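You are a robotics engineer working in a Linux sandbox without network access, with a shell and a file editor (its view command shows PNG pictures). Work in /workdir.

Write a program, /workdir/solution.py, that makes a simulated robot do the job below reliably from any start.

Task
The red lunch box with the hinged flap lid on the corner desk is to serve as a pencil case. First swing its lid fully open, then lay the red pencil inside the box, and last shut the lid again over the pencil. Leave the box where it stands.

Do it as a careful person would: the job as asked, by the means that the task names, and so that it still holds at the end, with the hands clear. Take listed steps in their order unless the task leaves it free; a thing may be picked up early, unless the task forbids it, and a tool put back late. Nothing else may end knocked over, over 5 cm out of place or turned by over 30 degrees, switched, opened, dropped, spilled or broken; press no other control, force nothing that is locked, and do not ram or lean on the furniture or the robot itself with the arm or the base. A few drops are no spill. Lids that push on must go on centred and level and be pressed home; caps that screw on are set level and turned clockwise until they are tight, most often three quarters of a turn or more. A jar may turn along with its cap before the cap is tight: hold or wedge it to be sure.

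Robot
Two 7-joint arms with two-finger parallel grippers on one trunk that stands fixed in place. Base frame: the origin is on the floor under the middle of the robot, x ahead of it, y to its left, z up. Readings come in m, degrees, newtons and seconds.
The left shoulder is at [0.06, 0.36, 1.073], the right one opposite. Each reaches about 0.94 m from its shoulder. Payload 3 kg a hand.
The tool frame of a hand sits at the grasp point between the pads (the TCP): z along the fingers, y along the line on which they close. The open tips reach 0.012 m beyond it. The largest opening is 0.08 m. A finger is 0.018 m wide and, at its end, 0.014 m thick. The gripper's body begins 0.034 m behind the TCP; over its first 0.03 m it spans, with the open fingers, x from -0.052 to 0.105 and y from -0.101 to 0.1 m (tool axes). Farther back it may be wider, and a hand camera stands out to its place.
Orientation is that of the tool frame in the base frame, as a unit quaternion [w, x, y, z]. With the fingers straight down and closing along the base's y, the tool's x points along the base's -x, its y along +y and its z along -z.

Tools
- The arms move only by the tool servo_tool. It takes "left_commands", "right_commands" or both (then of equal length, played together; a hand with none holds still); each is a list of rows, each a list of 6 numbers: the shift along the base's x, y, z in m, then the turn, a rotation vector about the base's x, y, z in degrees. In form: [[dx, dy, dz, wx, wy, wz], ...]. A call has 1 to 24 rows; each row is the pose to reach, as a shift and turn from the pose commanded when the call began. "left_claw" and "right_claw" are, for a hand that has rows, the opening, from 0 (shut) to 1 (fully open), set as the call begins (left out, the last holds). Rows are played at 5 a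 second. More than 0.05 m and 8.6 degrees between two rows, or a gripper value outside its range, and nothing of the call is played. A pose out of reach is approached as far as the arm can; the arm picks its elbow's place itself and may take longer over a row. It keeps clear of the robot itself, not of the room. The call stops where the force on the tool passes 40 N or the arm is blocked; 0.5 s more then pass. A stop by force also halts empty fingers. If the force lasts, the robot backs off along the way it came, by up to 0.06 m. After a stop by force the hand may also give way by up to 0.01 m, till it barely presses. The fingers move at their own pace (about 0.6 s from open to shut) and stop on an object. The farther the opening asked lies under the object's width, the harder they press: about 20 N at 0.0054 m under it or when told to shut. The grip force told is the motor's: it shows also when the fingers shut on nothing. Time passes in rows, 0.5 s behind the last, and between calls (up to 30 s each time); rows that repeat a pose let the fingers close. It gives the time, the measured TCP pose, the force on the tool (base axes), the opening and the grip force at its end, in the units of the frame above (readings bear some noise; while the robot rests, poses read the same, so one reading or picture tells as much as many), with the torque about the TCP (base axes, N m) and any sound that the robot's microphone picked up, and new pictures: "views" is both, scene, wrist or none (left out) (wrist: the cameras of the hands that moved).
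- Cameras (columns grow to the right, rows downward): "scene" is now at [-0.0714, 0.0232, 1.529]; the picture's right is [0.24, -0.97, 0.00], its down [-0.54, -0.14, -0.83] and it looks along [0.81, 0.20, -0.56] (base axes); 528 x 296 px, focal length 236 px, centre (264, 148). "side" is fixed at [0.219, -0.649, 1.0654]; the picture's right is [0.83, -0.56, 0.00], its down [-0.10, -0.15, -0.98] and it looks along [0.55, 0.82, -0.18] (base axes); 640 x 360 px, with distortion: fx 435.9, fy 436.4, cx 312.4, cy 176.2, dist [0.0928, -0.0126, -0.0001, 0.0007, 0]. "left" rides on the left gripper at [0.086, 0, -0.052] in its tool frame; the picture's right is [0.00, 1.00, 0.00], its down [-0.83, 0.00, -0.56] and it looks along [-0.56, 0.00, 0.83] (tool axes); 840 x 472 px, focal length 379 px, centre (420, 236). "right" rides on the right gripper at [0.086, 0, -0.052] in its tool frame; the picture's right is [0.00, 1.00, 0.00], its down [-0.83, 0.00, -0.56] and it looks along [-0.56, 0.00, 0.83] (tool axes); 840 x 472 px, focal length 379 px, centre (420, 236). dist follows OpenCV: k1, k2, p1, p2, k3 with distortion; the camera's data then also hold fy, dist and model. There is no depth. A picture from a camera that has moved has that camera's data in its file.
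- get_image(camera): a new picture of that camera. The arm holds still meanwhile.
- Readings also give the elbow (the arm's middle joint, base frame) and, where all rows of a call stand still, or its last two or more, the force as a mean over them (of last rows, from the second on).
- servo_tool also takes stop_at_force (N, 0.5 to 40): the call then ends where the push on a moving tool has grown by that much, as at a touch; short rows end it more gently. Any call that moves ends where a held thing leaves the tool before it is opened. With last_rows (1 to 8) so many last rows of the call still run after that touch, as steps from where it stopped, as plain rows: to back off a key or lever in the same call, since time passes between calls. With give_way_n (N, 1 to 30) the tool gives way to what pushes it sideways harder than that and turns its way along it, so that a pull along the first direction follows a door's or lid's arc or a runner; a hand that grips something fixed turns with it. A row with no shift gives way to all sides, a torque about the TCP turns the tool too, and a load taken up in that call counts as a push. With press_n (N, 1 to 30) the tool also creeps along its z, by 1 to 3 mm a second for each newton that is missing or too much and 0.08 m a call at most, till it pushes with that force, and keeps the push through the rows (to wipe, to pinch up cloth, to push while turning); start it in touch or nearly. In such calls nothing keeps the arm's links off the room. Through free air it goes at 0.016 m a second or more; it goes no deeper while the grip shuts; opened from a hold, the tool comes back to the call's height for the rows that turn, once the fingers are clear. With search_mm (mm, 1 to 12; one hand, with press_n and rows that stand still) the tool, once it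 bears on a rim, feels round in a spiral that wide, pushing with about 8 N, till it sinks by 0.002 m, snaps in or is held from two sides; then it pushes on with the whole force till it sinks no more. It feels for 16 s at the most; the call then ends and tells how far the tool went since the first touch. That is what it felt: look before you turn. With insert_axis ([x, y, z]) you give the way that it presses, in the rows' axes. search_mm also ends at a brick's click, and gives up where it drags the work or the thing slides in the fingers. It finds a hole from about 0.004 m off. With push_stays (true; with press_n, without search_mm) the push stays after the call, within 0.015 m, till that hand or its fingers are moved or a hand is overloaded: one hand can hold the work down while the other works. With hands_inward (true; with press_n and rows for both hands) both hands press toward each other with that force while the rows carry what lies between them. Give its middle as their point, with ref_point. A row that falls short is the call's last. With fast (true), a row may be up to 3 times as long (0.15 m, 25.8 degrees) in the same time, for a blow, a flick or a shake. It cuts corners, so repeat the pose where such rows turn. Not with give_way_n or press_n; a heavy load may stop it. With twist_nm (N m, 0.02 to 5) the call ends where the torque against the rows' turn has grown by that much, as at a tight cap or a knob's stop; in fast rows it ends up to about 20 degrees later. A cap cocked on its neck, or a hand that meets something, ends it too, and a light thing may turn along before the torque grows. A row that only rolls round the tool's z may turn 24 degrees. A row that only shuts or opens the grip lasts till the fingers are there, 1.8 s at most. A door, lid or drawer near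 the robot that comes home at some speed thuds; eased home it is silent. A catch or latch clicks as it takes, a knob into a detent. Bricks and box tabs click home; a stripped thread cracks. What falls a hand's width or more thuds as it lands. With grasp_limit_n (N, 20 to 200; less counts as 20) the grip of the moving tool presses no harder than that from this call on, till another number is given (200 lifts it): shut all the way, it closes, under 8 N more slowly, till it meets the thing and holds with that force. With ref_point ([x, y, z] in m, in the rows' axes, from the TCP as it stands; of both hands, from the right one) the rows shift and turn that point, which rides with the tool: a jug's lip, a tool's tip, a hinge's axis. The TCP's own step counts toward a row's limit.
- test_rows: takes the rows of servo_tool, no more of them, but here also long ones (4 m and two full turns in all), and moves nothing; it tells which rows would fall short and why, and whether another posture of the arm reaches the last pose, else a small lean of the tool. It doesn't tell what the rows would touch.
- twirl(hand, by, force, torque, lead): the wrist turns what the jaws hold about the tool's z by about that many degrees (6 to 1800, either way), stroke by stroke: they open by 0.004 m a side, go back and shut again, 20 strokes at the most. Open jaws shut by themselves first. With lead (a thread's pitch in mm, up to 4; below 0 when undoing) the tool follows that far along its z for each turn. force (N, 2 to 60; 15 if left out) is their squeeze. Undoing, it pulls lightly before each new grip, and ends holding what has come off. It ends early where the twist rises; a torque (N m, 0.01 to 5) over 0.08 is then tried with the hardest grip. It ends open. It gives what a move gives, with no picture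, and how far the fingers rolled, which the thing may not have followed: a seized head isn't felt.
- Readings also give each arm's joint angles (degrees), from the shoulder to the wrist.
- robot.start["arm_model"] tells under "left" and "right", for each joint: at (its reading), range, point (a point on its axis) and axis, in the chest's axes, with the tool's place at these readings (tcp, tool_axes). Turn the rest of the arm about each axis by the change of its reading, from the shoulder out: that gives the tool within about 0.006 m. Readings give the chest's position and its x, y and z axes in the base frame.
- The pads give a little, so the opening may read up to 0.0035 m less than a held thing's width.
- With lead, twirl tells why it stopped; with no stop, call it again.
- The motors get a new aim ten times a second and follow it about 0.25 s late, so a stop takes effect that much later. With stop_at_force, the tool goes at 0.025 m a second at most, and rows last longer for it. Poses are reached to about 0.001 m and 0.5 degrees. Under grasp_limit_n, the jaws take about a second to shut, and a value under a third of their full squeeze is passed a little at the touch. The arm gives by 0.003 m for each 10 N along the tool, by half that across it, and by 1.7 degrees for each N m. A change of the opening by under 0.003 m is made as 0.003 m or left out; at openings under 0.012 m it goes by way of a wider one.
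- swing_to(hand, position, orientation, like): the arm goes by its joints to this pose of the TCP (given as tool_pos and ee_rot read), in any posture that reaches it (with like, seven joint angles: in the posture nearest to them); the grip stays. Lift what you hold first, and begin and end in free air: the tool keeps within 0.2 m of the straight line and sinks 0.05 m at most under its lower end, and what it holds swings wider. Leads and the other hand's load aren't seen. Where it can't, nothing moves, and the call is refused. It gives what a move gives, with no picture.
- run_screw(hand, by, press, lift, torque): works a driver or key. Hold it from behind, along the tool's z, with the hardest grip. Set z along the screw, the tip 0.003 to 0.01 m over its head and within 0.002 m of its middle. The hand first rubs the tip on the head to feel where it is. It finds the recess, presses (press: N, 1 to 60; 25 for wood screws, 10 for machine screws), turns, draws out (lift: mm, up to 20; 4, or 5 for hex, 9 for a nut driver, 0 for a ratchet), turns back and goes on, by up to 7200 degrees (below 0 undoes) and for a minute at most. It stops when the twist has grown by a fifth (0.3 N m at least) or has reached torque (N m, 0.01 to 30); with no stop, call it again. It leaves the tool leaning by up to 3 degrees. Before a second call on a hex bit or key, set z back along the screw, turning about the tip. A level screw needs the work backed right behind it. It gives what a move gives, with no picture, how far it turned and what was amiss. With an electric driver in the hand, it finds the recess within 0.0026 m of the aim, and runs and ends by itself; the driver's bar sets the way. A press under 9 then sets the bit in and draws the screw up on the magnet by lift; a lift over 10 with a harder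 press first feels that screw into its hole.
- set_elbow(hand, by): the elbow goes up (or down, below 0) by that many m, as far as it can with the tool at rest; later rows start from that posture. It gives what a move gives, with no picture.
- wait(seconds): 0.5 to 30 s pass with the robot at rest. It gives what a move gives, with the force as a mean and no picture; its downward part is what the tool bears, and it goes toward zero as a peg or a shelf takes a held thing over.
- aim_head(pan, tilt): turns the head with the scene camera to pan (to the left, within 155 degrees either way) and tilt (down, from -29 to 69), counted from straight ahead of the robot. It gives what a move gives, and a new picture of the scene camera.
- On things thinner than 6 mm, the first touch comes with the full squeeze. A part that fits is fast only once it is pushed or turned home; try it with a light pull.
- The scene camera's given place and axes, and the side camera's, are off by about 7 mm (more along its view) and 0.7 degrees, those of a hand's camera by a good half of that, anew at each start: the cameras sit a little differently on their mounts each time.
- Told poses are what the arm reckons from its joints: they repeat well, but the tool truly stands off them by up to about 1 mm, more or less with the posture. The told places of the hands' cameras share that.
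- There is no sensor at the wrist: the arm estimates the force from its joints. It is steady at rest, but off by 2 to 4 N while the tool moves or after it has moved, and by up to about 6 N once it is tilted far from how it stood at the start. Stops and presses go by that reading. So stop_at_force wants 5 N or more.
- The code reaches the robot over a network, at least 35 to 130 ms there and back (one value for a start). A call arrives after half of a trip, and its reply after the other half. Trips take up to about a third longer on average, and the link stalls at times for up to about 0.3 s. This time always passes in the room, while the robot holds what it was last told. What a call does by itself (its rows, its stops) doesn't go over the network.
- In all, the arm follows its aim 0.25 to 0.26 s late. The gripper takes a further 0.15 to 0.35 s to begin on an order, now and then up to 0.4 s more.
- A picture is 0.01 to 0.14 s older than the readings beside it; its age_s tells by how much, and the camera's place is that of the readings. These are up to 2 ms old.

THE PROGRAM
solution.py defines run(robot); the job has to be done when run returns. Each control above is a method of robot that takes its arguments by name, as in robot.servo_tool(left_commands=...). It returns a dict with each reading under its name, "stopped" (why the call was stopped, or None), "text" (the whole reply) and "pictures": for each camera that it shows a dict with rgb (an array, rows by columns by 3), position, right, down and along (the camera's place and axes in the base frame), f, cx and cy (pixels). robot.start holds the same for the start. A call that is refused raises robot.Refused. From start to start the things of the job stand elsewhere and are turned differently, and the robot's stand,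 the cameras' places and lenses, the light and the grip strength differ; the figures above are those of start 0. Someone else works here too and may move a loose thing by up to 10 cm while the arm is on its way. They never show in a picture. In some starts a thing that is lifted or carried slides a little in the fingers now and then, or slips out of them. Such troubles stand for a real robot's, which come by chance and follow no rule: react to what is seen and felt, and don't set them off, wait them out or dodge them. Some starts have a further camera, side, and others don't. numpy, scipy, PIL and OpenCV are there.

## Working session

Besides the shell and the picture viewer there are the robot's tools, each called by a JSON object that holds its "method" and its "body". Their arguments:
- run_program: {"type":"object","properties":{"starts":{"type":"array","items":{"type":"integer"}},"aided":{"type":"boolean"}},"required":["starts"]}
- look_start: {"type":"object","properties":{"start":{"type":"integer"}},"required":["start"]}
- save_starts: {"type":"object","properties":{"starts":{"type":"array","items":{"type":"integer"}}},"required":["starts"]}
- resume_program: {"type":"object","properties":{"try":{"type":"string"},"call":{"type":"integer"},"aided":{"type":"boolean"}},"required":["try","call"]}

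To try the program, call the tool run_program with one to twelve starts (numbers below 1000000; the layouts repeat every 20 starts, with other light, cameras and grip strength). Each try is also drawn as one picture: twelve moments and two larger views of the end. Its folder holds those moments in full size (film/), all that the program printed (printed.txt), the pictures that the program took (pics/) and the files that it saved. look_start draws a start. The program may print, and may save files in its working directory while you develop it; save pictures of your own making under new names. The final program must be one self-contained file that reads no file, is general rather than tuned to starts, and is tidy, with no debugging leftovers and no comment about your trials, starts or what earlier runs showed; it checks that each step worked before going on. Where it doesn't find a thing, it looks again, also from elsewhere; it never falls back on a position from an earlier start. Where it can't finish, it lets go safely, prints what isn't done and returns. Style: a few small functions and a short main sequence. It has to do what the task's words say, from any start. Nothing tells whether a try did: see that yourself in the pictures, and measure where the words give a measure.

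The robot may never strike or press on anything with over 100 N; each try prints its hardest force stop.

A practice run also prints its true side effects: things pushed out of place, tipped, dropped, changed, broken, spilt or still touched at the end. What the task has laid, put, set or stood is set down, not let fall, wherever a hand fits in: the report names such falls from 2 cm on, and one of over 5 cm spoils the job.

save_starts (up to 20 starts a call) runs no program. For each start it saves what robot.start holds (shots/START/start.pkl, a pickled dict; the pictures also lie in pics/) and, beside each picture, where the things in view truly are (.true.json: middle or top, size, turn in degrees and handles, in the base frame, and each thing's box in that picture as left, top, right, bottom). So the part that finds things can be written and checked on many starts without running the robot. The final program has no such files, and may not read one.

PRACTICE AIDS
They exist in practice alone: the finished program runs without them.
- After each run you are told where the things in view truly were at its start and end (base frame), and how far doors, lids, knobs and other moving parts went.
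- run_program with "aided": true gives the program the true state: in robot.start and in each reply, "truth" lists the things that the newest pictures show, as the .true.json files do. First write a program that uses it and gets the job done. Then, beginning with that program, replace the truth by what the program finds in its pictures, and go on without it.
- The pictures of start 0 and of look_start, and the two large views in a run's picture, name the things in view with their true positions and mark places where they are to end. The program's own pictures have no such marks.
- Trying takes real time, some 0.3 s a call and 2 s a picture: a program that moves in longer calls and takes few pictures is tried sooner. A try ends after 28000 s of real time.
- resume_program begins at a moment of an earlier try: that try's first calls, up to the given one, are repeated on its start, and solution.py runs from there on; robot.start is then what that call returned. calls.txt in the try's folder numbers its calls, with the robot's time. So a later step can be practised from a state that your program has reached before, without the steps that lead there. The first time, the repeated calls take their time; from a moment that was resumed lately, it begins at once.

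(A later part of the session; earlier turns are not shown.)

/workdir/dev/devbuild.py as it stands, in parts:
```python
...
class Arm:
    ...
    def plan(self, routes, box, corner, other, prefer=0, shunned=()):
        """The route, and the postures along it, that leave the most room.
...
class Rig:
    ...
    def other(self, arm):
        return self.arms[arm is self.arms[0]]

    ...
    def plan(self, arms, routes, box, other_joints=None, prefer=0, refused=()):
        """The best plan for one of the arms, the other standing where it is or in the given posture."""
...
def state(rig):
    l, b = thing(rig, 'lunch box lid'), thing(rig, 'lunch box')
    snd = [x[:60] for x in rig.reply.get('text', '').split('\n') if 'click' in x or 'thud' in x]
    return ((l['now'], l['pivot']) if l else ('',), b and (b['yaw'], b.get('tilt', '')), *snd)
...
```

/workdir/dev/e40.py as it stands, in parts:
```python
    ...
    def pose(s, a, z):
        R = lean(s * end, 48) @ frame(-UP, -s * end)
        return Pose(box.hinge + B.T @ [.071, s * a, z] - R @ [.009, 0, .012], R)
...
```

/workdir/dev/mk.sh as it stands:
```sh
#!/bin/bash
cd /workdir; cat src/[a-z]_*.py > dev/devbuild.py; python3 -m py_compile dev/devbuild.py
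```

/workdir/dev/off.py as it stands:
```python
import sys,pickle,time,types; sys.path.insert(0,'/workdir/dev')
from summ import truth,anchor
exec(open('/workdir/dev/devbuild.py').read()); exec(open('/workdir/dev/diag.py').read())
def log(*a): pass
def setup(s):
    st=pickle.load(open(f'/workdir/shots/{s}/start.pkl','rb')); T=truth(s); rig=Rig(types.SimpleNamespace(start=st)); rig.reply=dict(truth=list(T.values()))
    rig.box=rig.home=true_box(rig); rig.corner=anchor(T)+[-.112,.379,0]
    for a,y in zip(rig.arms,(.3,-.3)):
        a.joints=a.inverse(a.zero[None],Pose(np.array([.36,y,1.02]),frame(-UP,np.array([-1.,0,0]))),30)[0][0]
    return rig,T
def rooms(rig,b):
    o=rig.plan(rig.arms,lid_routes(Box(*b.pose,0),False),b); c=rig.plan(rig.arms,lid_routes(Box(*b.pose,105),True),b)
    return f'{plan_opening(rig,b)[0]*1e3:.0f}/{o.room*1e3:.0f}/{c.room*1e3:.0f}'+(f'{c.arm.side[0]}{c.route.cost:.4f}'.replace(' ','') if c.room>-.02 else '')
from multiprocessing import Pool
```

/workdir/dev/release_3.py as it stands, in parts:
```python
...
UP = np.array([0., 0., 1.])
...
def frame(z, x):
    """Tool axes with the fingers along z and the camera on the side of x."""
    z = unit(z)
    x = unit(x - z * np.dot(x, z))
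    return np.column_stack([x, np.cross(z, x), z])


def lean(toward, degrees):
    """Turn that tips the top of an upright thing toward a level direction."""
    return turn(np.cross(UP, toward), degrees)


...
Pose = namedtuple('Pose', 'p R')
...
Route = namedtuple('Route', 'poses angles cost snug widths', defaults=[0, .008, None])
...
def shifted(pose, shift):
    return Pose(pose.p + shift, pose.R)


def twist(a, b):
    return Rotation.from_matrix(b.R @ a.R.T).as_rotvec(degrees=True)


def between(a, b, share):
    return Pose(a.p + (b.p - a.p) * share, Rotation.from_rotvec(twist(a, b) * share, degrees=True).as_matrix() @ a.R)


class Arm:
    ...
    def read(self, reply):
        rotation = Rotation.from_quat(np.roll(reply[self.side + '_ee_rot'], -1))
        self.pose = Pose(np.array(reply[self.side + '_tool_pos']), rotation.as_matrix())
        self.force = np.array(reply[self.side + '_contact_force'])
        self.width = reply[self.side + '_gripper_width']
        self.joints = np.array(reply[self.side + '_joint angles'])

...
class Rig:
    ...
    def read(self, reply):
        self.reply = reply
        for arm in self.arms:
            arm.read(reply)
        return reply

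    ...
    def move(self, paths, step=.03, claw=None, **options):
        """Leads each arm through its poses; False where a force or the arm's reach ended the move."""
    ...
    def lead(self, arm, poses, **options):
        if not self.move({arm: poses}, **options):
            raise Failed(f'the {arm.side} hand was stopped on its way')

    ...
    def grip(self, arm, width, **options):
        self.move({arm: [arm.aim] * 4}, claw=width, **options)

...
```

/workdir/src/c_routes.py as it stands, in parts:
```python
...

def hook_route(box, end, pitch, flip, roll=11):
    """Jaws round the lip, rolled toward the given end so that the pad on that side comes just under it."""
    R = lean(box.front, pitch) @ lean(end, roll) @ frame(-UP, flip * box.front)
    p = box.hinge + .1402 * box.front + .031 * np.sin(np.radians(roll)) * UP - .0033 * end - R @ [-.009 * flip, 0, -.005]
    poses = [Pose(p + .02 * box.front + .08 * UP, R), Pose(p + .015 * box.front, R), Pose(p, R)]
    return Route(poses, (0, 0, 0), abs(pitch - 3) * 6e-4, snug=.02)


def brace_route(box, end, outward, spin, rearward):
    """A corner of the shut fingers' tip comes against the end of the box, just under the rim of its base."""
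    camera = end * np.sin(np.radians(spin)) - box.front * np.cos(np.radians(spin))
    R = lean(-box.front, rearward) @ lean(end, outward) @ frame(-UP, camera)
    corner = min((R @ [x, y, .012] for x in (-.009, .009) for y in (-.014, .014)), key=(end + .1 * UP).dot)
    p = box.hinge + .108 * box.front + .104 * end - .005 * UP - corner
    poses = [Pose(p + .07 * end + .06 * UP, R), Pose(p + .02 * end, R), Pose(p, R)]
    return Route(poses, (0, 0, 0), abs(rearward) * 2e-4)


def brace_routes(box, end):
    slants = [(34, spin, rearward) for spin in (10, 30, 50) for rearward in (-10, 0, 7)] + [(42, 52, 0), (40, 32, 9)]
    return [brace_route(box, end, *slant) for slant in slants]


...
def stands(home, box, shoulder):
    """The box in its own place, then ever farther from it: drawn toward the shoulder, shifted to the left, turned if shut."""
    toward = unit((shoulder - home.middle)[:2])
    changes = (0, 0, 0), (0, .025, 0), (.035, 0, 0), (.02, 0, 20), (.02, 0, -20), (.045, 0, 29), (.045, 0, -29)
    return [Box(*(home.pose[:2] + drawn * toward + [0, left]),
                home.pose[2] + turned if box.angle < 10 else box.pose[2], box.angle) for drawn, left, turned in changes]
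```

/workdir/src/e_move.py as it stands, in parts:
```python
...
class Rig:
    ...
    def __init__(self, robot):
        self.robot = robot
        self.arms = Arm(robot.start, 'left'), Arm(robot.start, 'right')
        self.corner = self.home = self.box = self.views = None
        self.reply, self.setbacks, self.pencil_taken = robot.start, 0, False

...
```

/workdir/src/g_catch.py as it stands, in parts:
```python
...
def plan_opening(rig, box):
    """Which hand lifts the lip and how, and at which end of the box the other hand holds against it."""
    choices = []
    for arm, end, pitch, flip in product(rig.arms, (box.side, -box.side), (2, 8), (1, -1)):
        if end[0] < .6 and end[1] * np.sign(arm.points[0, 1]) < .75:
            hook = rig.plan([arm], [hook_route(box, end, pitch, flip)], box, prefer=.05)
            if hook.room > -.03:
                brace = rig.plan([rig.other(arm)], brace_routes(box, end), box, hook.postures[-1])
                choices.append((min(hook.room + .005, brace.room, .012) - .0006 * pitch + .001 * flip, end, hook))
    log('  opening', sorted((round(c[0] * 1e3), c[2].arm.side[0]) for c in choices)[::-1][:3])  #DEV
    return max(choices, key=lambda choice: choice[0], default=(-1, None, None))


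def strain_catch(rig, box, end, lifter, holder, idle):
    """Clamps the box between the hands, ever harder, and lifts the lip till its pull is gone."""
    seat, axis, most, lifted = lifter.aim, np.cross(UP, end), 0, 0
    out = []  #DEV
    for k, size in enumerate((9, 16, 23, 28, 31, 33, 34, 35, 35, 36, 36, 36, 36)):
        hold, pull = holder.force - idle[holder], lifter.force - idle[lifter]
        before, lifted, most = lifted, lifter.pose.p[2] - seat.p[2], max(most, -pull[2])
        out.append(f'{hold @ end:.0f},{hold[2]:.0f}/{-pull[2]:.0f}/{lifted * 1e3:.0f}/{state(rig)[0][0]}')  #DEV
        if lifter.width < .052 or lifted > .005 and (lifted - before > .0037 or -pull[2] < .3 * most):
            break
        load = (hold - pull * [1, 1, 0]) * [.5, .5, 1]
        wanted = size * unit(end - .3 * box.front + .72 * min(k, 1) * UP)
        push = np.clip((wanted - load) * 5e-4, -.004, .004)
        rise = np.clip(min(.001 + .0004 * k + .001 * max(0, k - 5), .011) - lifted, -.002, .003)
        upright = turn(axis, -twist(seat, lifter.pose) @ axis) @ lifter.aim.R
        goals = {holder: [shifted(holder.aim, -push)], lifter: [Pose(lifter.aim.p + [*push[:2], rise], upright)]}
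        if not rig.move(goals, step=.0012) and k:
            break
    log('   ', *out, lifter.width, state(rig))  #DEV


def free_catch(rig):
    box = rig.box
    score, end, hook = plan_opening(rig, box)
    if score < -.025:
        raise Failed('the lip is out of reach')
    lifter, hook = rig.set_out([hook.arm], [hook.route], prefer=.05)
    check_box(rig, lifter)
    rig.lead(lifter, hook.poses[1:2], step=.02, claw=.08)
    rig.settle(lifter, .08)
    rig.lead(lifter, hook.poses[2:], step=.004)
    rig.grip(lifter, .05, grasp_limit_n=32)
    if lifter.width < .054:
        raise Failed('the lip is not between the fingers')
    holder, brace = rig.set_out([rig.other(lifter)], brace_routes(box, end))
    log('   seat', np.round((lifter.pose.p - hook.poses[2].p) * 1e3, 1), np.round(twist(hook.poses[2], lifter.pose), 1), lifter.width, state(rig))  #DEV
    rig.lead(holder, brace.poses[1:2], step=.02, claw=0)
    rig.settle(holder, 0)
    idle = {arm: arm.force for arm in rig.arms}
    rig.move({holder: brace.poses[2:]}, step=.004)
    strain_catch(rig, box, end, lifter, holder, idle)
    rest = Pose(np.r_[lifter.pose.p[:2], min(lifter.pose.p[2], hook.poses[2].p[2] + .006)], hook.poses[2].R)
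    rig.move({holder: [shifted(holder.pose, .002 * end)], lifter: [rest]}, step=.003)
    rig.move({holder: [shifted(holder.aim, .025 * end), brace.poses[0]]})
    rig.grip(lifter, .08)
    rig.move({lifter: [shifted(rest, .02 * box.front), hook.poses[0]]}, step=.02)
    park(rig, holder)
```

```bash
cd /workdir; cat dev/e47.py; ls shots | tr '\n' ' '; nproc; cat src/f_look.py
```

```text
def hookv(box, end, pitch, roll, yaw, off, flip=1):
    R = turn(np.cross(end, box.front), yaw) @ lean(box.front, pitch) @ lean(end, roll) @ frame(-UP, flip * box.front)
    ledge = box.hinge + box.lid_axes(0) @ [.1405 + off + .031 * np.sin(np.radians(yaw)), 0, .031 * np.sin(np.radians(roll))] - .0033 * end
    p = ledge - R @ [-.009 * flip, 0, -.005]
    return Route([Pose(p + .02 * box.front + .08 * UP, R), Pose(p + .015 * box.front, R), Pose(p, R)], (0, 0, 0), 0, None)

def press_home(rig, box):
    spot = box.hinge + .12 * box.front + .042 * UP
    routes = [Route([Pose(spot + h * UP, lean(np.array([-1., 0, 0]), l) @ frame(-UP, turn(UP, y) @ [1, 0, 0])) for h in (.05, .012, -.012)], (0, 0, 0), l * 1e-4, None) for y in (90, 180, 270) for l in (0, 12, 24)]
    plan = rig.plan(rig.arms, routes, box)
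    rig.set_out(plan, claw=0); rig.lead(plan.arm, plan.route.poses[1:2])
    f0 = plan.arm.force[2]; out = []
    for k in range(12):
        ok = rig.move({plan.arm: [shifted(plan.arm.aim, -.003 * UP)]}, step=.001)
        out.append((round(plan.arm.force[2] - f0), state(rig)[0][0]))
        if 'click' in rig.reply['text'] or not ok or out[-1][0] > 25: break
    log('press', out, 'click' in rig.reply['text'])
    rig.move({plan.arm: plan.route.poses[:1]}); park(rig, plan.arm, box, 0)

def attempt(rig, box, lifter, end, v):
    holder = rig.other(lifter); pitch, roll, yaw, off, F, du = v
    hook = rig.plan([lifter], [hookv(box, end, pitch, roll, yaw, off)], box)
    rig.set_out(hook, claw=.08)
    rig.lead(lifter, hook.route.poses[1:2], step=.02)
    rig.lead(lifter, hook.route.poses[2:3], step=.004)
    rig.grip(lifter, .05, grasp_limit_n=200)
    brace = rig.plan([holder], [r._replace(poses=[shifted(p, du * box.front - (.03 - np.sqrt(.03**2 - max(du - .002, 0)**2)) * end) for p in r.poses]) for r in brace_routes(box, end)], box)
    log('V', v, brace.route.note, round(hook.score, 3), round(brace.score, 3), lifter.width, state(rig))
    rig.set_out(brace, claw=0)
    rig.lead(holder, brace.route.poses[1:2], step=.02)
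    idle = {arm: arm.force for arm in rig.arms}
    rig.move({holder: brace.route.poses[2:3]}, step=.004)
    seat, axis, out, after = lifter.aim, np.cross(UP, end), [], 0
    for k in range(12):
        hold, pull = holder.force - idle[holder], lifter.force - idle[lifter]
        lifted = lifter.pose.p[2] - seat.p[2]
        lid = state(rig)[0][0]
        out.append(f'{hold @ end:.0f},{hold[2]:.0f}/{-pull[2]:.0f}/{lid}/{holder.pose.p[2] * 1e3 - 700:.0f}/{thing(rig, "lunch box lid")["handles"][0][2] * 1e3 - 781:.0f}')
        after += lid > 2.4
        if lifter.width < .052 or after > 1: break
        load = (hold - pull * [1, 1, 0]) * [.5, .5, 1]
        wanted = min(9 + 7 * k, 36) * unit(end - F * box.front + .72 * UP)
        push = np.clip((wanted - load) * 5e-4, -.004, .004)
        rise = np.clip(min(.001 + .0004 * k + .001 * max(0, k - 5), .011) - lifted, -.002, .003)
        upright = turn(axis, -twist(seat, lifter.pose) @ axis) @ lifter.aim.R
        goals = {holder: [shifted(holder.aim, -push)], lifter: [Pose(lifter.aim.p + [*push[:2], rise], upright)]}
        if not rig.move(goals, step=.0012): break
    log('   ', *out[2:], lifter.width, state(rig)[1])
    freed = state(rig)[0][0] > 2
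    rest = Pose(np.r_[lifter.pose.p[:2], seat.p[2] + .006 * freed], seat.R)
    rig.move({holder: [shifted(holder.pose, .002 * end)], lifter: [rest]}, step=.003)
    rig.move({holder: [shifted(holder.aim, .025 * end), brace.route.poses[0]]})
    rig.grip(lifter, .08)
    rig.move({lifter: [shifted(rest, .02 * box.front), hook.route.poses[0]]}, step=.02)
    for arm in (holder, lifter): park(rig, arm, box, 0)
    if state(rig)[0][0] > 1: press_home(rig, true_box(rig))

VARIANTS = [(4, 12, 0, .0005, .3, 0)]
def run(robot):
    rig = Rig(robot); box = true_box(rig)
    rig.corner = find_desk_corner(robot.start['pictures']['scene'], box.middle)
    try:
        for arm in rig.arms: park(rig, arm, box, 0)
        _, end, hook, _ = plan_opening(rig, true_box(rig))
        for v in VARIANTS:
            box = true_box(rig)
            attempt(rig, box, hook.arm, box.side * np.sign(box.side @ end), v)
    except Failed as f: log('FAILED', f)
    log('end', state(rig))
0 1 10 11 12 13 14 15 16 17 18 19 2 3 4 5 6 7 8 9 2


# ---------------------------------------------------------------- looking

def look_at(rig, arm, target, distance, yaws, pitch=0):
    rig.set_out([arm], view_routes(rig.box, target, distance, yaws, pitch))
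    if arm.width < .07:
        rig.grip(arm, .08)
    return rig.look(arm.side)


def survey(rig):
    """Looks at the box from three sides and measures where it stands and how far its lid is open."""
    for arm in (rig.arms[1], rig.arms[1], rig.arms[0], rig.arms[1]):
        park(rig, rig.other(arm))
        last, low = rig.box, rig.box.angle < 10
        target, distance = (last.middle + .04 * UP, .3) if low else (last.middle + .08 * UP, .38)
        try:
            rig.views = [look_at(rig, arm, target, distance, yaws) for yaws in ((-80, -60, -40), (0,), (80, 60, 40))]
        except Failed:
            continue
        guesses = product((0,) if rig.home else (0, 180), (0,) if low else (0, 60, LID_OPEN))
        fits = [fit_box(rig.views, Box(*(last.pose + [0, 0, half]), angle)) for half, angle in guesses]
        share, box = max(fits, key=lambda fit: fit[0])
        log('  survey', np.round([f[0] for f in fits], 2), np.round(np.r_[box.pose * [1e3, 1e3, 1], box.angle], 1), error(rig, box))  #DEV
        if share > .4:
            rig.box = box
        if share > .65 and last.offset(box)[0] < .05 and low == (box.angle < 10):
            return park(rig, arm)
    raise Failed('the box is not seen clearly')


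def find_box(rig):
    """Spreads the arms, spots the box and the desk with the head's camera, and takes a close look at both."""
    rig.move({arm: [Pose(np.array([.28, .56 * np.sign(arm.points[0, 1]), 1.12]), arm.aim.R)] for arm in rig.arms}, step=.04)
    for pan, tilt in ((0, 45), (-25, 50), (25, 50), (0, 30)):
        view = rig.read(rig.robot.aim_head(pan=pan, tilt=tilt))['pictures']['scene']
        rig.box = spot_box(view)
        rig.corner = rig.box and spot_desk_corner(view, rig.box.middle, .9)
        if rig.corner is not None:
            break
    else:
        raise Failed('the box is not found')
    inside = rig.corner + [.07, -.12, 0]
    corner = spot_desk_corner(look_at(rig, rig.arms[0], inside, .36, (-90, -45, 0), 25), inside, .25)
    log('corner', np.round(rig.corner, 3), corner)  #DEV
    if corner is not None and np.linalg.norm(corner - rig.corner) < .08:
        rig.corner = corner
    survey(rig)
    rig.home = rig.box


def find_pencil(rig):
    for aside, ahead, arm in ((.25, .17, 0), (.15, .1, 0), (.4, .2, 0), (.12, .3, 0), (-.12, .12, 1)):
        arm, target = rig.arms[arm], np.array([rig.corner[0] + ahead, rig.box.middle[1] + aside, DESK])
        try:
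            pencil = spot_pencil(look_at(rig, arm, target, .38, (180, -135, 135, -90, 90), 30), target)
        except Failed:
            continue
        finally:
            park(rig, arm)
        if pencil:
            return pencil
    raise Failed('the pencil is not found')


def check_box(rig, arm):
    """A last look before a hand closes in on the box. Where someone has moved it, that is its place from now on."""
    view, last = rig.look(arm.side), rig.box
    log('  check', np.round(np.percentile(np.r_[-999, outside(view, outline(view), rig.box)], (50, 90, 100))))  #DEV
    if np.sum(outside(view, outline(view), last) > 50) > 25:
        survey(rig)
        rig.home = Box(*(rig.home.pose + rig.box.pose - last.pose), rig.home.angle)
        raise Failed('the box has been moved')
```

```bash
cd /workdir; cp -r src dev/old/src_rel3; python3 - <<'E'
s=open('src/c_routes.py').read()
a=s.index("def hook_route("); b=s.index("def brace_route(")
s=s[:a]+'''def hook_route(box, end, pitch, flip):
    """Jaws round the lip, rolled toward the given end so that the pad on that side comes just under it.

    The hand comes in leaning forward by pitch. In the last pose it has tipped back, with its tips clear of the base.
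    """
    R, tipped = (lean(box.front, forward) @ lean(end, roll) @ frame(-UP, flip * box.front)
                 for forward, roll in ((pitch, 11), (pitch / 2 - 4, 8)))
    p = box.hinge + .139 * box.front + .0059 * UP - .0033 * end - R @ [-.009 * flip, 0, -.005]
    poses = [Pose(p + .02 * box.front + .08 * UP, R), Pose(p + .015 * box.front, R), Pose(p, R), Pose(p + .006 * UP, tipped)]
    return Route(poses, (0, 0, 0, 0), snug=.02)


'''+s[b:]
s=s.replace(".108 * box.front + .104 * end - .005 * UP - corner",".104 * box.front + .104 * end - .004 * UP - corner")
open('src/c_routes.py','w').write(s)

s=open('src/g_catch.py').read()
a=s.index("def strain_catch("); b=s.index("def free_catch(")
s=s[:a]+'''def strain_catch(rig, box, end, lifter, holder, tipped, idle):
    """Clamps the box between the hands and draws base and lip apart, ever harder, till the lip's pull is gone."""
    seat, lowest, most, lifted = lifter.aim, holder.pose.p[2] - .014, 0, 0
    out = []  #DEV
    for k in range(12):
        hold, pull = holder.force - idle[holder], lifter.force - idle[lifter]
        before, lifted, most = lifted, lifter.pose.p[2] - seat.p[2], max(most, -pull[2])
        out.append(f'{hold @ end:.0f},{hold[2]:.0f}/{-pull[2]:.0f}/{lifted * 1e3:.0f}/{state(rig)[0][0]}')  #DEV
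        if lifter.width < .052 or lifted > .005 and (lifted - before > .0037 or -pull[2] < .3 * most):
            break
        clamp = (hold - pull) * [.5, .5, 0]
        wanted = min(9 * (k + 1), 28, clamp @ end + 37 - max(np.linalg.norm(arm.force) for arm in rig.arms))
        push = np.clip((wanted * (end - .15 * box.front) - clamp) * 5e-4, -.004, .004)
        sink = np.clip((.8 * wanted * min(k / 3, 1) - hold[2]) * 4e-4, -.002, min(.003, holder.pose.p[2] - lowest))
        rise = np.clip(.001 + .0009 * k - lifted, -.002, .003)
        drag = .0006 * (k > 3) * box.front
        tip = Rotation.from_rotvec(twist(lifter.pose, between(seat, tipped, min(k / 4, 1))) * [1, 1, 0], degrees=True)
        goals = {holder: [shifted(holder.aim, drag - push - sink * UP)],
                 lifter: [Pose(lifter.aim.p + drag + push + rise * UP, tip.as_matrix() @ lifter.aim.R)]}
        if not rig.move(goals, step=.0012) and k:
            break
    log('   ', *out, lifter.width, state(rig))  #DEV


'''+s[b:]
s=s.replace("rig.lead(lifter, hook.poses[2:], step=.004)","rig.lead(lifter, hook.poses[2:3], step=.004)")
s=s.replace("grasp_limit_n=32","grasp_limit_n=60")
a=s.index("    strain_catch(rig, box, end, lifter, holder, idle)"); b=s.index("    rig.grip(lifter, .08)\n    rig.move({lifter: [shifted(rest")
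s=s[:a]+'''    strain_catch(rig, box, end, lifter, holder, hook.poses[3], idle)
    rig.move({holder: [shifted(holder.pose, .015 * end)], lifter: [lifter.pose]}, step=.003)
    rig.move({holder: [shifted(holder.aim, .02 * end + .005 * UP), brace.poses[0]]})
    rest = shifted(hook.poses[2], .006 * UP)
    rig.move({lifter: [rest]}, step=.004)
'''+s[b:]
open('src/g_catch.py','w').write(s)
E
bash dev/mk.sh; cat > dev/e60.py <<'E'
exec(open('/workdir/dev/off.py').read())
ns={}; exec(open('/workdir/dev/release_3.py').read(), ns)
new=hook_route
def f(s):
    global hook_route
    rig,T=setup(s); out=[]
    for name,h in (('old',ns['hook_route']),('new',new)):
        hook_route=h; r=[]
        for b in stands(rig.home,rig.box,rig.arms[1].points[0]):
            sc,end,hook=plan_opening(rig,b)
            r.append(f'{sc*1e3:.0f}'+(f'{hook.arm.side[0]}{-np.degrees(b.front@hook.route.poses[2].R[:,2]):.0f}' if hook else ''))
            if sc>.004: break
        out.append(name+' '+' '.join(r))
    return s,np.round(rig.box.pose,2),out
with Pool(2) as p:
    for r in p.imap(f,range(20)): print(*r)
E
time python3 dev/e60.py
```

```text
0 [  0.75  -0.15 -86.97] ['old 12r2', 'new 12r2']
1 [  0.87  -0.1  -95.65] ['old 12r2', 'new 8r8']
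2 [   0.75   -0.11 -105.61] ['old 12r2', 'new 12r2']
3 [ 0.77 -0.05 30.68] ['old -1000 -1000 -1000 -87l8 -1000 5l8', 'new -1000 -1000 -1000 -103l2 -1000 1r2 -1000']
4 [   0.79   -0.19 -166.65] ['old 12r2', 'new 12r2']
5 [ 0.66  0.05 90.29] ['old 12l2', 'new 12l2']
6 [  0.64  -0.11 165.51] ['old 12l2', 'new 12l2']
7 [ 0.72 -0.09 83.33] ['old 12l2', 'new 12l2']
8 [  0.81  -0.14 147.12] ['old 8l8', 'new -352r2 -18l8 2l8 10r2']
9 [  0.7   -0.04 136.18] ['old 12l2', 'new 12l2']
10 [ 0.76 -0.2  44.8 ] ['old 2r2 -0r2 12r2', 'new 11r2']
11 [  0.68  -0.12 -83.64] ['old 12r2', 'new 12r2']
12 [   0.55   -0.21 -114.86] ['old 12r2', 'new 12r2']
13 [   0.77   -0.16 -100.43] ['old 12r2', 'new 12r2']
14 [ 0.71 -0.05 60.51] ['old 5l8', 'new 5l2']
15 [ 0.71 -0.14 19.27] ['old 12r2', 'new 12r2']
16 [  0.72   0.04 115.42] ['old 12l2', 'new 12l2']
17 [ 0.84 -0.02 91.17] ['old 8l8', 'new -1000 -7l8 12l2']
18 [ 0.75 -0.21 62.78] ['old -5r2 -3r2 -1r2 -28r2 12r2', 'new 4r2']
19 [  0.7   -0.11 178.63] ['old 12r2', 'new 12r2']
real	0m17.054s
user	0m30.516s
sys	0m2.334s
```

```bash
cd /workdir; python3 - <<'E'
s=open('src/c_routes.py').read()
s=s.replace("def hook_route(box, end, pitch, flip):","def hook_route(box, end, pitches, flip):")
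s=s.replace("""    The hand comes in leaning forward by pitch. In the last pose it has tipped back, with its tips clear of the base.""","""    The hand comes in leaning forward by the first pitch. Under load it tips back to the second, lest its tips rub on the base.""")
s=s.replace("""    R, tipped = (lean(box.front, forward) @ lean(end, roll) @ frame(-UP, flip * box.front)
                 for forward, roll in ((pitch, 11), (pitch / 2 - 4, 8)))""","""    R, tipped = (lean(box.front, pitch) @ lean(end, roll) @ frame(-UP, flip * box.front) for pitch, roll in zip(pitches, (11, 8)))""")
open('src/c_routes.py','w').write(s)
E
bash dev/mk.sh; cat > dev/e61.py <<'E'
exec(open('/workdir/dev/off.py').read())
def f(s):
    rig,T=setup(s); out=[]; b=rig.box
    for P in ((2,-3),(8,-3),(8,0),(8,2),(8,4),(8,6),(8,8),(12,6)):
        best=(-1,)
        for arm,end,flip in product(rig.arms,(b.side,-b.side),(1,-1)):
            if end[0] < .6 and end[1] * np.sign(arm.points[0, 1]) < .75:
                h=rig.plan([arm],[hook_route(b,end,P,flip)],b,prefer=.05)
                if h.room>-.06:
                    br=rig.plan([rig.other(arm)],brace_routes(b,end),b,h.postures[-1]); best=max(best,(min(h.room+.005,br.room),h.room,br.room))
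        out.append(f'{P}:'+','.join(f'{v*1e3:.0f}' for v in best[1:]))
    return s,out
with Pool(2) as p:
    for r in p.imap(f,(1,8,17,14,18,10)): print(*r)
E
python3 dev/e61.py
```

```text
1 ['(2, -3):3,9', '(8, -3):2,8', '(8, 0):9,14', '(8, 2):13,16', '(8, 4):16,20', '(8, 6):16,24', '(8, 8):16,23', '(12, 6):17,24']
8 ['(2, -3):14,-352', '(8, -3):16,-352', '(8, 0):16,-352', '(8, 2):-47,22', '(8, 4):-23,22', '(8, 6):-1,22', '(8, 8):9,22', '(12, 6):-3,22']
17 ['(2, -3):-52,8', '(8, -3):-49,7', '(8, 0):-41,11', '(8, 2):-41,14', '(8, 4):-24,15', '(8, 6):-17,20', '(8, 8):-7,23', '(12, 6):-17,19']
14 ['(2, -3):14,5', '(8, -3):16,4', '(8, 0):16,8', '(8, 2):16,11', '(8, 4):16,13', '(8, 6):16,16', '(8, 8):16,19', '(12, 6):17,15']
18 ['(2, -3):14,6', '(8, -3):16,6', '(8, 0):16,6', '(8, 2):16,7', '(8, 4):16,8', '(8, 6):16,7', '(8, 8):16,7', '(12, 6):17,8']
10 ['(2, -3):14,13', '(8, -3):-44,4', '(8, 0):-44,9', '(8, 2):-44,13', '(8, 4):-44,17', '(8, 6):-44,18', '(8, 8):-44,18', '(12, 6):']
```

```bash
cd /workdir; ls -d runs/{079,086,087,099,100}_* | sed 's/runs.//' | while read d; do s=${d##*start}; l=$((s%20)); if [ $l = 8 -o $l = 17 ]; then echo $d $(grep -c . runs/$d/calls.txt) $(grep -c 'grasp_limit_n.\{1,4\}32' runs/$d/calls.txt); fi; done; head -c 600 runs/100_start58018/calls.txt; for d in runs/099_* runs/100_*; do echo -n "$(basename $d):$(grep -c . $d/calls.txt) "; done
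```

```text
079_start12008 246 0
079_start6017 179 0
087_start32008 197 0
087_start37017 185 0
099_start48008 198 0
100_start57017 225 0
1 3.6 s servo_tool
2 4.9 s aim_head
3 8.0 s swing_to
4 8.1 s test_rows
5 8.2 s get_image
6 11.2 s swing_to
7 11.3 s test_rows
8 15.3 s swing_to
9 15.4 s test_rows
10 15.5 s get_image
11 18.3 s swing_to
12 18.5 s test_rows
13 18.6 s get_image
14 21.6 s swing_to
15 21.8 s test_rows
16 21.9 s get_image
17 26.1 s swing_to
18 26.2 s test_rows
19 33.1 s swing_to
20 33.2 s test_rows
21 33.3 s get_image
22 35.0 s servo_tool
23 36.4 s servo_tool
24 37.8 s servo_tool
25 40.3 s servo_tool
26 43.0 s swing_to
27 43.2 s test_rows
28 44.6 s servo_tool
29 46.0 s servo_tool
30 48.0 s servo_tool
31 49.4 s servo099_start40000:203 099_start41001:233 099_start42002:175 099_start43003:317 099_start44004:193 099_start45005:184 099_start46006:199 099_start47007:183 099_start48008:198 099_start49009:200 100_start50010:559 100_start51011:219 100_start52012:173 100_start53013:205 100_start54014:178 100_start55015:218 100_start56016:198 100_start57017:225 100_start58018:598 100_start59019:200 
```

```bash
cd /workdir; python3 - <<'E'
s=open('src/g_catch.py').read()
s=s.replace('''    """Which hand lifts the lip and how, and at which end of the box the other hand holds against it."""
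    choices = []
    for arm, end, pitch, flip in product(rig.arms, (box.side, -box.side), (2, 8), (1, -1)):''','''    """Which hand lifts the lip and how, and at which end of the box the other hand holds against it.

    A hand that is too stretched to tip back may pull twice without, before the box is moved for it.
    """
    choices, leans = [], [(2, -3), (8, 0)] + [(8, 8)] * (rig.pulls < 2)
    for arm, end, pitches, flip in product(rig.arms, (box.side, -box.side), leans, (1, -1)):''')
s=s.replace("hook_route(box, end, pitch, flip)","hook_route(box, end, pitches, flip)")
s=s.replace("- .0006 * pitch + .001 * flip","- .0007 * (pitches[1] + 3) + .001 * flip")
s=s.replace("    strain_catch(rig, box, end, lifter, holder, hook.poses[3], idle)\n","    strain_catch(rig, box, end, lifter, holder, hook.poses[3], idle)\n    rig.pulls += 1\n")
open('src/g_catch.py','w').write(s)
s=open('src/e_move.py').read()
s=s.replace("self.reply, self.setbacks, self.pencil_taken = robot.start, 0, False","self.reply, self.setbacks, self.pulls, self.pencil_taken = robot.start, 0, 0, False")
open('src/e_move.py','w').write(s)
E
bash dev/mk.sh; cat > dev/e60.py <<'E'
exec(open('/workdir/dev/off.py').read())
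def f(s):
    rig,T=setup(s); out=[]
    for rig.pulls in (0,2):
        r=[]
        for b in stands(rig.home,rig.box,rig.arms[1].points[0]):
            sc,end,hook=plan_opening(rig,b)
            r.append(f'{sc*1e3:.0f}'+(f'{hook.arm.side[0]}{-np.degrees(b.front@hook.route.poses[3].R[:,2]):.0f}' if hook else ''))
            if sc>.004: break
        out.append(' '.join(r))
    return s,out
with Pool(2) as p:
    for r in p.imap(f,range(20)): print(*r)
E
python3 dev/e60.py; cat dev/build.sh dev/cs.py; bash dev/build.sh
```

```text
0 ['13r-3', '13r-3']
1 ['11r-0', '11r-0']
2 ['13r-3', '13r-3']
3 ['-1000 -1000 -1000 -102l-3 -1000 3r-3 -1000', '-1000 -1000 -1000 -102l-3 -1000 3r-3 -1000']
4 ['13r-3', '13r-3']
5 ['13l-3', '13l-3']
6 ['13l-3', '13l-3']
7 ['13l-3', '13l-3']
8 ['5l8', '-351r-3 -15l0 5l0']
9 ['13l-3', '13l-3']
10 ['12r-3', '12r-3']
11 ['13r-3', '13r-3']
12 ['13r-3', '13r-3']
13 ['13r-3', '13r-3']
14 ['7l0', '7l0']
15 ['13r-3', '13r-3']
16 ['13l-3', '13l-3']
17 ['-9l8 5l8', '-1000 -4l0 13l-3']
18 ['5r-3', '5r-3']
19 ['13r-3', '13r-3']
#!/bin/bash
cd /workdir; cat src/[a-z]_*.py > solution.py; python3 -m py_compile solution.py
import glob,re,sys
for r in sys.argv[1:]:
  for d in sorted(glob.glob(f'/workdir/runs/{r}_start*')):
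    try: L=open(d+'/log.txt').read().split('\n')
    except: continue
    out=[]
    for l in L:
        m=re.findall(r'(-?\d+),(-?\d+)/(-?\d+)/(-?\d+)/(-?[\d.]+)',l)
        if len(m)>=2 and l.startswith('    '):
            a=re.search(r'\(\((-?[\d.]+),',l); ok=a and float(a.group(1))>1
            out.append(f"{'OK' if ok else 'no'}:{max(int(x[1]) for x in m)}/{max(int(x[2]) for x in m)}")
    print(d.split('/')[-1],*out)
```

{"method": "run_program", "body": {"starts": [77,58018,50010,28014,101,48008,43003,40,55015,51011], "aided": true}}

```text
start 77: the program ran to its end; ended at 489 s after 267 calls; force stops 2, the hardest at 40 N; side effects: none; picture: runs/118_start77/film.png
truly, at the start (base frame, m): lunch box lid middle [0.837, -0.017, 0.797], turned to -0.0 degrees (shut 0.0, open 105.0); pencil middle [0.678, 0.291, 0.734], turned 18.0 degrees; circuit sketch middle [0.707, 0.214, 0.73], its own corners [[0.599, 0.232, 0.73], [0.681, 0.108, 0.73], [0.814, 0.196, 0.73], [0.733, 0.32, 0.73]], 100% lying open
truly, at the end (base frame, m): lunch box lid middle [0.837, -0.017, 0.797], turned to -0.0 degrees (shut 0.0, open 105.0); pencil middle [0.834, 0.018, 0.738], turned 0.0 degrees; lunch box top [0.837, -0.019, 0.734], turned -179.0 degrees
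truly, parts that move: lunch box lid turns from 0 (shut) to 105 (open) degrees: -0 at the start, -0 to 105 on the way, -0 at the end; office chair seat turns from 0 (shut) to 360 (open) degrees: -0 at the start, -0 to -0 on the way, -0 at the end; silver first monitor turns from 0 (shut) to 25 (open) degrees: 0 at the start, 0 to 0 on the way, 0 at the end

start 58018: the program ran to its end; ended at 376 s after 214 calls; force stops 1, the hardest at 40 N; side effects: none; picture: runs/118_start58018/film.png
truly, at the start (base frame, m): lunch box lid middle [0.754, -0.211, 0.797], turned to -0.0 degrees (shut 0.0, open 105.0); pencil middle [0.746, 0.133, 0.734], turned -172.0 degrees; lunch box middle [0.753, -0.213, 0.752], turned 153.0 degrees; timing sketch middle [0.762, -0.168, 0.73], its own corners [[0.741, -0.321, 0.73], [0.891, -0.252, 0.73], [0.782, -0.016, 0.73], [0.633, -0.084, 0.731]], 100% lying open
truly, at the end (base frame, m): lunch box lid middle [0.752, -0.22, 0.797], turned to -0.0 degrees (shut 0.0, open 105.0); pencil middle [0.759, -0.188, 0.738], turned 157.0 degrees; lunch box top [0.751, -0.222, 0.734], turned 157.0 degrees
truly, parts that move: lunch box lid turns from 0 (shut) to 105 (open) degrees: -0 at the start, -0 to 105 on the way, -0 at the end; silver first monitor turns from 0 (shut) to 25 (open) degrees: 0 at the start, 0 to 0 on the way, 0 at the end; office chair seat turns from 0 (shut) to 360 (open) degrees: -0 at the start, -0 to -0 on the way, -0 at the end
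Once more: the right hand was stopped on its way.

start 50010: the program ran to its end; ended at 307 s after 177 calls; force stops 1, the hardest at 40 N; side effects: none; picture: runs/118_start50010/film.png
truly, at the start (base frame, m): lunch box lid middle [0.765, -0.197, 0.797], turned to -0.0 degrees (shut 0.0, open 105.0); pencil middle [0.764, 0.098, 0.734], turned -139.0 degrees; circuit sketch middle [0.707, 0.114, 0.73], its own corners [[0.599, 0.132, 0.73], [0.681, 0.008, 0.73], [0.814, 0.096, 0.73], [0.733, 0.22, 0.73]], 100% lying open; memory card box middle [0.819, 0.281, 0.741], turned 20.0 degrees; mug cover middle [0.965, 0.129, 0.834], turned 0.0 degrees; coaster middle [0.819, 0.281, 0.732], turned 0.0 degrees
truly, at the end (base frame, m): lunch box lid middle [0.76, -0.197, 0.797], turned to -0.0 degrees (shut 0.0, open 105.0); pencil middle [0.775, -0.176, 0.738], turned 137.0 degrees; lunch box top [0.758, -0.199, 0.734], turned 137.0 degrees
truly, parts that move: lunch box lid turns from 0 (shut) to 105 (open) degrees: -0 at the start, -0 to 105 on the way, -0 at the end; office chair seat turns from 0 (shut) to 360 (open) degrees: -0 at the start, -0 to -0 on the way, -0 at the end

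start 28014: the program ran to its end; ended at 396 s after 233 calls; force stops 2, the hardest at 40 N; side effects: none; picture: runs/118_start28014/film.png
truly, at the start (base frame, m): lunch box lid middle [0.716, -0.044, 0.797], turned to -0.0 degrees (shut 0.0, open 105.0); pencil middle [0.709, 0.283, 0.734], turned -49.0 degrees; lunch box middle [0.715, -0.046, 0.752], turned 150.0 degrees
truly, at the end (base frame, m): lunch box lid middle [0.715, -0.036, 0.797], turned to -0.0 degrees (shut 0.0, open 105.0); pencil middle [0.738, -0.012, 0.738], turned -30.0 degrees; lunch box top [0.714, -0.038, 0.734], turned 151.0 degrees
truly, parts that move: lunch box lid turns from 0 (shut) to 105 (open) degrees: -0 at the start, -0 to 105 on the way, -0 at the end; silver first monitor turns from 0 (shut) to 25 (open) degrees: 0 at the start, 0 to 0 on the way, 0 at the end

start 101: the program ran to its end; ended at 334 s after 196 calls; force stops 1, the hardest at 40 N; side effects: none; picture: runs/118_start101/film.png
truly, at the start (base frame, m): lunch box lid middle [0.865, -0.106, 0.797], turned to -0.0 degrees (shut 0.0, open 105.0); pencil middle [0.752, 0.128, 0.734], turned -142.0 degrees; circuit sketch middle [0.757, 0.114, 0.73], its own corners [[0.649, 0.132, 0.731], [0.731, 0.008, 0.73], [0.864, 0.096, 0.73], [0.783, 0.22, 0.731]], 100% lying open
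truly, at the end (base frame, m): lunch box lid middle [0.865, -0.104, 0.797], turned to -0.0 degrees (shut 0.0, open 105.0); pencil middle [0.863, -0.135, 0.738], turned 178.0 degrees; lunch box top [0.865, -0.101, 0.734], turned -6.0 degrees
truly, parts that move: lunch box lid turns from 0 (shut) to 105 (open) degrees: -0 at the start, -0 to 105 on the way, -0 at the end; office chair seat turns from 0 (shut) to 360 (open) degrees: -0 at the start, -0 to -0 on the way, -0 at the end; silver first monitor turns from 0 (shut) to 25 (open) degrees: 0 at the start, 0 to 0 on the way, 0 at the end

start 48008: the program ran to its end; ended at 501 s after 285 calls; force stops 0; side effects: none; picture: runs/118_start48008/film.png
truly, at the start (base frame, m): lunch box lid middle [0.804, -0.136, 0.797], turned to -0.0 degrees (shut 0.0, open 105.0); pencil middle [0.783, 0.069, 0.734], turned 47.0 degrees; circuit sketch middle [0.757, 0.114, 0.73], its own corners [[0.649, 0.132, 0.73], [0.731, 0.008, 0.73], [0.864, 0.096, 0.73], [0.783, 0.22, 0.73]], 100% lying open; memory card box middle [0.869, 0.281, 0.741], turned 20.0 degrees; coaster middle [0.869, 0.281, 0.732], turned 0.0 degrees; lunch box middle [0.806, -0.137, 0.752], turned -123.0 degrees; mug cover middle [1.015, 0.129, 0.834], turned 0.0 degrees; timing sketch middle [0.812, -0.118, 0.73], its own corners [[0.791, -0.271, 0.73], [0.941, -0.202, 0.73], [0.832, 0.034, 0.73], [0.683, -0.034, 0.731]], 100% lying open
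truly, at the end (base frame, m): lunch box lid middle [0.803, -0.135, 0.797], turned to -0.0 degrees (shut 0.0, open 105.0); pencil middle [0.781, -0.119, 0.738], turned 57.0 degrees; lunch box top [0.805, -0.136, 0.734], turned -123.0 degrees
truly, parts that move: lunch box lid turns from 0 (shut) to 105 (open) degrees: -0 at the start, -0 to 105 on the way, -0 at the end; office chair seat turns from 0 (shut) to 360 (open) degrees: -0 at the start, -0 to -0 on the way, -0 at the end; silver first monitor turns from 0 (shut) to 25 (open) degrees: 0 at the start, 0 to 0 on the way, 0 at the end

start 43003: the program ran to its end; ended at 797 s after 372 calls; force stops 2, the hardest at 40 N; side effects: none; picture: runs/118_start43003/film.png
truly, at the start (base frame, m): lunch box lid middle [0.768, -0.049, 0.797], turned to -0.0 degrees (shut 0.0, open 105.0); pencil middle [0.788, 0.255, 0.734], turned -168.0 degrees; circuit sketch middle [0.707, 0.214, 0.73], its own corners [[0.599, 0.232, 0.73], [0.681, 0.108, 0.73], [0.814, 0.196, 0.73], [0.733, 0.32, 0.731]], 100% lying open
truly, at the end (base frame, m): lunch box lid middle [0.743, -0.072, 0.801], turned to 2.6 degrees (shut 0.0, open 105.0); pencil middle [0.788, 0.255, 0.734], turned -168.0 degrees
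truly, parts that move: lunch box lid turns from 0 (shut) to 105 (open) degrees: -0 at the start, -0 to 36.9 on the way, 2.6 at the end
Once more: the right hand was stopped on its way.
Not done: opening the lid, laying the pencil in the box, shutting the lid, leaving the box in its place (16 attempts have failed).

start 40: the program ran to its end; ended at 359 s after 198 calls; force stops 1, the hardest at 40 N; side effects: none; picture: runs/118_start40/film.png
truly, at the start (base frame, m): lunch box lid middle [0.753, -0.151, 0.797], turned to -0.0 degrees (shut 0.0, open 105.0); pencil middle [0.686, 0.051, 0.734], turned -30.0 degrees; circuit sketch middle [0.657, 0.114, 0.73], its own corners [[0.549, 0.132, 0.73], [0.631, 0.008, 0.73], [0.764, 0.096, 0.73], [0.683, 0.22, 0.73]], 100% lying open; mug cover middle [0.915, 0.129, 0.834], turned 0.0 degrees; memory card box middle [0.769, 0.281, 0.741], turned 20.0 degrees; coaster middle [0.769, 0.281, 0.732], turned 0.0 degrees; mug middle [0.897, 0.132, 0.773], turned 170.0 degrees; timing sketch middle [0.712, -0.118, 0.73], its own corners [[0.691, -0.271, 0.73], [0.841, -0.202, 0.73], [0.732, 0.034, 0.73], [0.583, -0.034, 0.731]], 100% lying open; test wire middle [0.884, 0.134, 0.731]; lunch box middle [0.753, -0.148, 0.752], turned 3.0 degrees
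truly, at the end (base frame, m): lunch box lid middle [0.754, -0.15, 0.797], turned to -0.0 degrees (shut 0.0, open 105.0); pencil middle [0.757, -0.18, 0.738], turned 3.0 degrees; circuit sketch middle [0.657, 0.114, 0.73], its own corners [[0.549, 0.132, 0.73], [0.631, 0.008, 0.73], [0.764, 0.097, 0.73], [0.683, 0.22, 0.73]], 100% lying open
truly, parts that move: lunch box lid turns from 0 (shut) to 105 (open) degrees: -0 at the start, -0 to 105 on the way, -0 at the end; office chair seat turns from 0 (shut) to 360 (open) degrees: -0 at the start, -0 to -0 on the way, -0 at the end; silver first monitor turns from 0 (shut) to 25 (open) degrees: 0 at the start, 0 to 0 on the way, 0 at the end

start 55015: the program ran to its end; ended at 396 s after 218 calls; force stops 0; side effects: none; picture: runs/118_start55015/film.png
truly, at the start (base frame, m): lunch box lid middle [0.709, -0.141, 0.797], turned to -0.0 degrees (shut 0.0, open 105.0); pencil middle [0.654, 0.193, 0.734], turned -94.0 degrees; circuit sketch middle [0.657, 0.114, 0.73], its own corners [[0.549, 0.132, 0.73], [0.631, 0.008, 0.73], [0.764, 0.096, 0.73], [0.683, 0.22, 0.73]], 100% lying open; memory card box middle [0.769, 0.281, 0.741], turned 20.0 degrees; lunch box middle [0.706, -0.142, 0.752], turned 109.0 degrees; coaster middle [0.769, 0.281, 0.732], turned 0.0 degrees
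truly, at the end (base frame, m): lunch box lid middle [0.707, -0.14, 0.797], turned to -0.0 degrees (shut 0.0, open 105.0); pencil middle [0.716, -0.137, 0.738], turned -41.0 degrees; lunch box top [0.705, -0.141, 0.734], turned 111.0 degrees; circuit sketch middle [0.657, 0.115, 0.73], its own corners [[0.55, 0.133, 0.73], [0.631, 0.009, 0.73], [0.765, 0.097, 0.73], [0.683, 0.221, 0.73]], 100% lying open
truly, parts that move: lunch box lid turns from 0 (shut) to 105 (open) degrees: -0 at the start, -0 to 105 on the way, -0 at the end; office chair seat turns from 0 (shut) to 360 (open) degrees: -0 at the start, -0 to -0 on the way, -0 at the end; silver first monitor turns from 0 (shut) to 25 (open) degrees: 0 at the start, 0 to 0 on the way, 0 at the end

start 51011: the program ran to its end; ended at 459 s after 255 calls; force stops 2, the hardest at 40 N; side effects: none; picture: runs/118_start51011/film.png
truly, at the start (base frame, m): lunch box lid middle [0.677, -0.123, 0.797], turned to -0.0 degrees (shut 0.0, open 105.0); pencil middle [0.76, 0.134, 0.734], turned 123.0 degrees; circuit sketch middle [0.657, 0.114, 0.73], its own corners [[0.549, 0.132, 0.73], [0.631, 0.008, 0.73], [0.764, 0.096, 0.73], [0.683, 0.22, 0.73]], 100% lying open; lunch box middle [0.677, -0.12, 0.752], turned 6.0 degrees
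truly, at the end (base frame, m): lunch box lid middle [0.679, -0.122, 0.797], turned to -0.0 degrees (shut 0.0, open 105.0); pencil middle [0.681, -0.155, 0.738], turned -173.0 degrees; circuit sketch middle [0.655, 0.113, 0.73], its own corners [[0.547, 0.131, 0.73], [0.629, 0.007, 0.73], [0.763, 0.096, 0.73], [0.681, 0.219, 0.73]], 100% lying open
truly, parts that move: lunch box lid turns from 0 (shut) to 105 (open) degrees: -0 at the start, -0 to 105 on the way, -0 at the end; office chair seat turns from 0 (shut) to 360 (open) degrees: -0 at the start, -0 to -0 on the way, -0 at the end; silver first monitor turns from 0 (shut) to 25 (open) degrees: 0 at the start, 0 to 0 on the way, 0 at the end
Once more: a finger has come down on something.
Once more: the pencil is not between the fingers.
```

```bash
cd /workdir; python3 dev/cs.py 118; grep -c . runs/118_*/calls.txt; grep FAILED runs/118_*/log.txt; cat runs/118_*/printed.txt | grep -v '^$' | sort | uniq -c | head
```

```text
118_start101 OK:17/12
118_start28014 no:20/20 OK:20/22
118_start40 OK:16/15
118_start43003 OK:18/10
118_start48008 no:20/24 no:22/24 OK:15/10
118_start50010 OK:13/12
118_start51011 OK:18/13
118_start55015 OK:13/5
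118_start58018 OK:24/20
118_start77 no:20/17 OK:21/16
runs/118_start101/calls.txt:196
runs/118_start28014/calls.txt:232
runs/118_start40/calls.txt:196
runs/118_start43003/calls.txt:372
runs/118_start48008/calls.txt:284
runs/118_start50010/calls.txt:176
runs/118_start51011/calls.txt:255
runs/118_start55015/calls.txt:217
runs/118_start58018/calls.txt:213
runs/118_start77/calls.txt:266
runs/118_start43003/log.txt:FAILED the right hand was stopped on its way
runs/118_start51011/log.txt:FAILED a finger has come down on something
runs/118_start51011/log.txt:FAILED the pencil is not between the fingers
runs/118_start58018/log.txt:FAILED the right hand was stopped on its way
      1 Not done: opening the lid, laying the pencil in the box, shutting the lid, leaving the box in its place (16 attempts have failed).
      1 Once more: a finger has come down on something.
      1 Once more: the pencil is not between the fingers.
      2 Once more: the right hand was stopped on its way.
```

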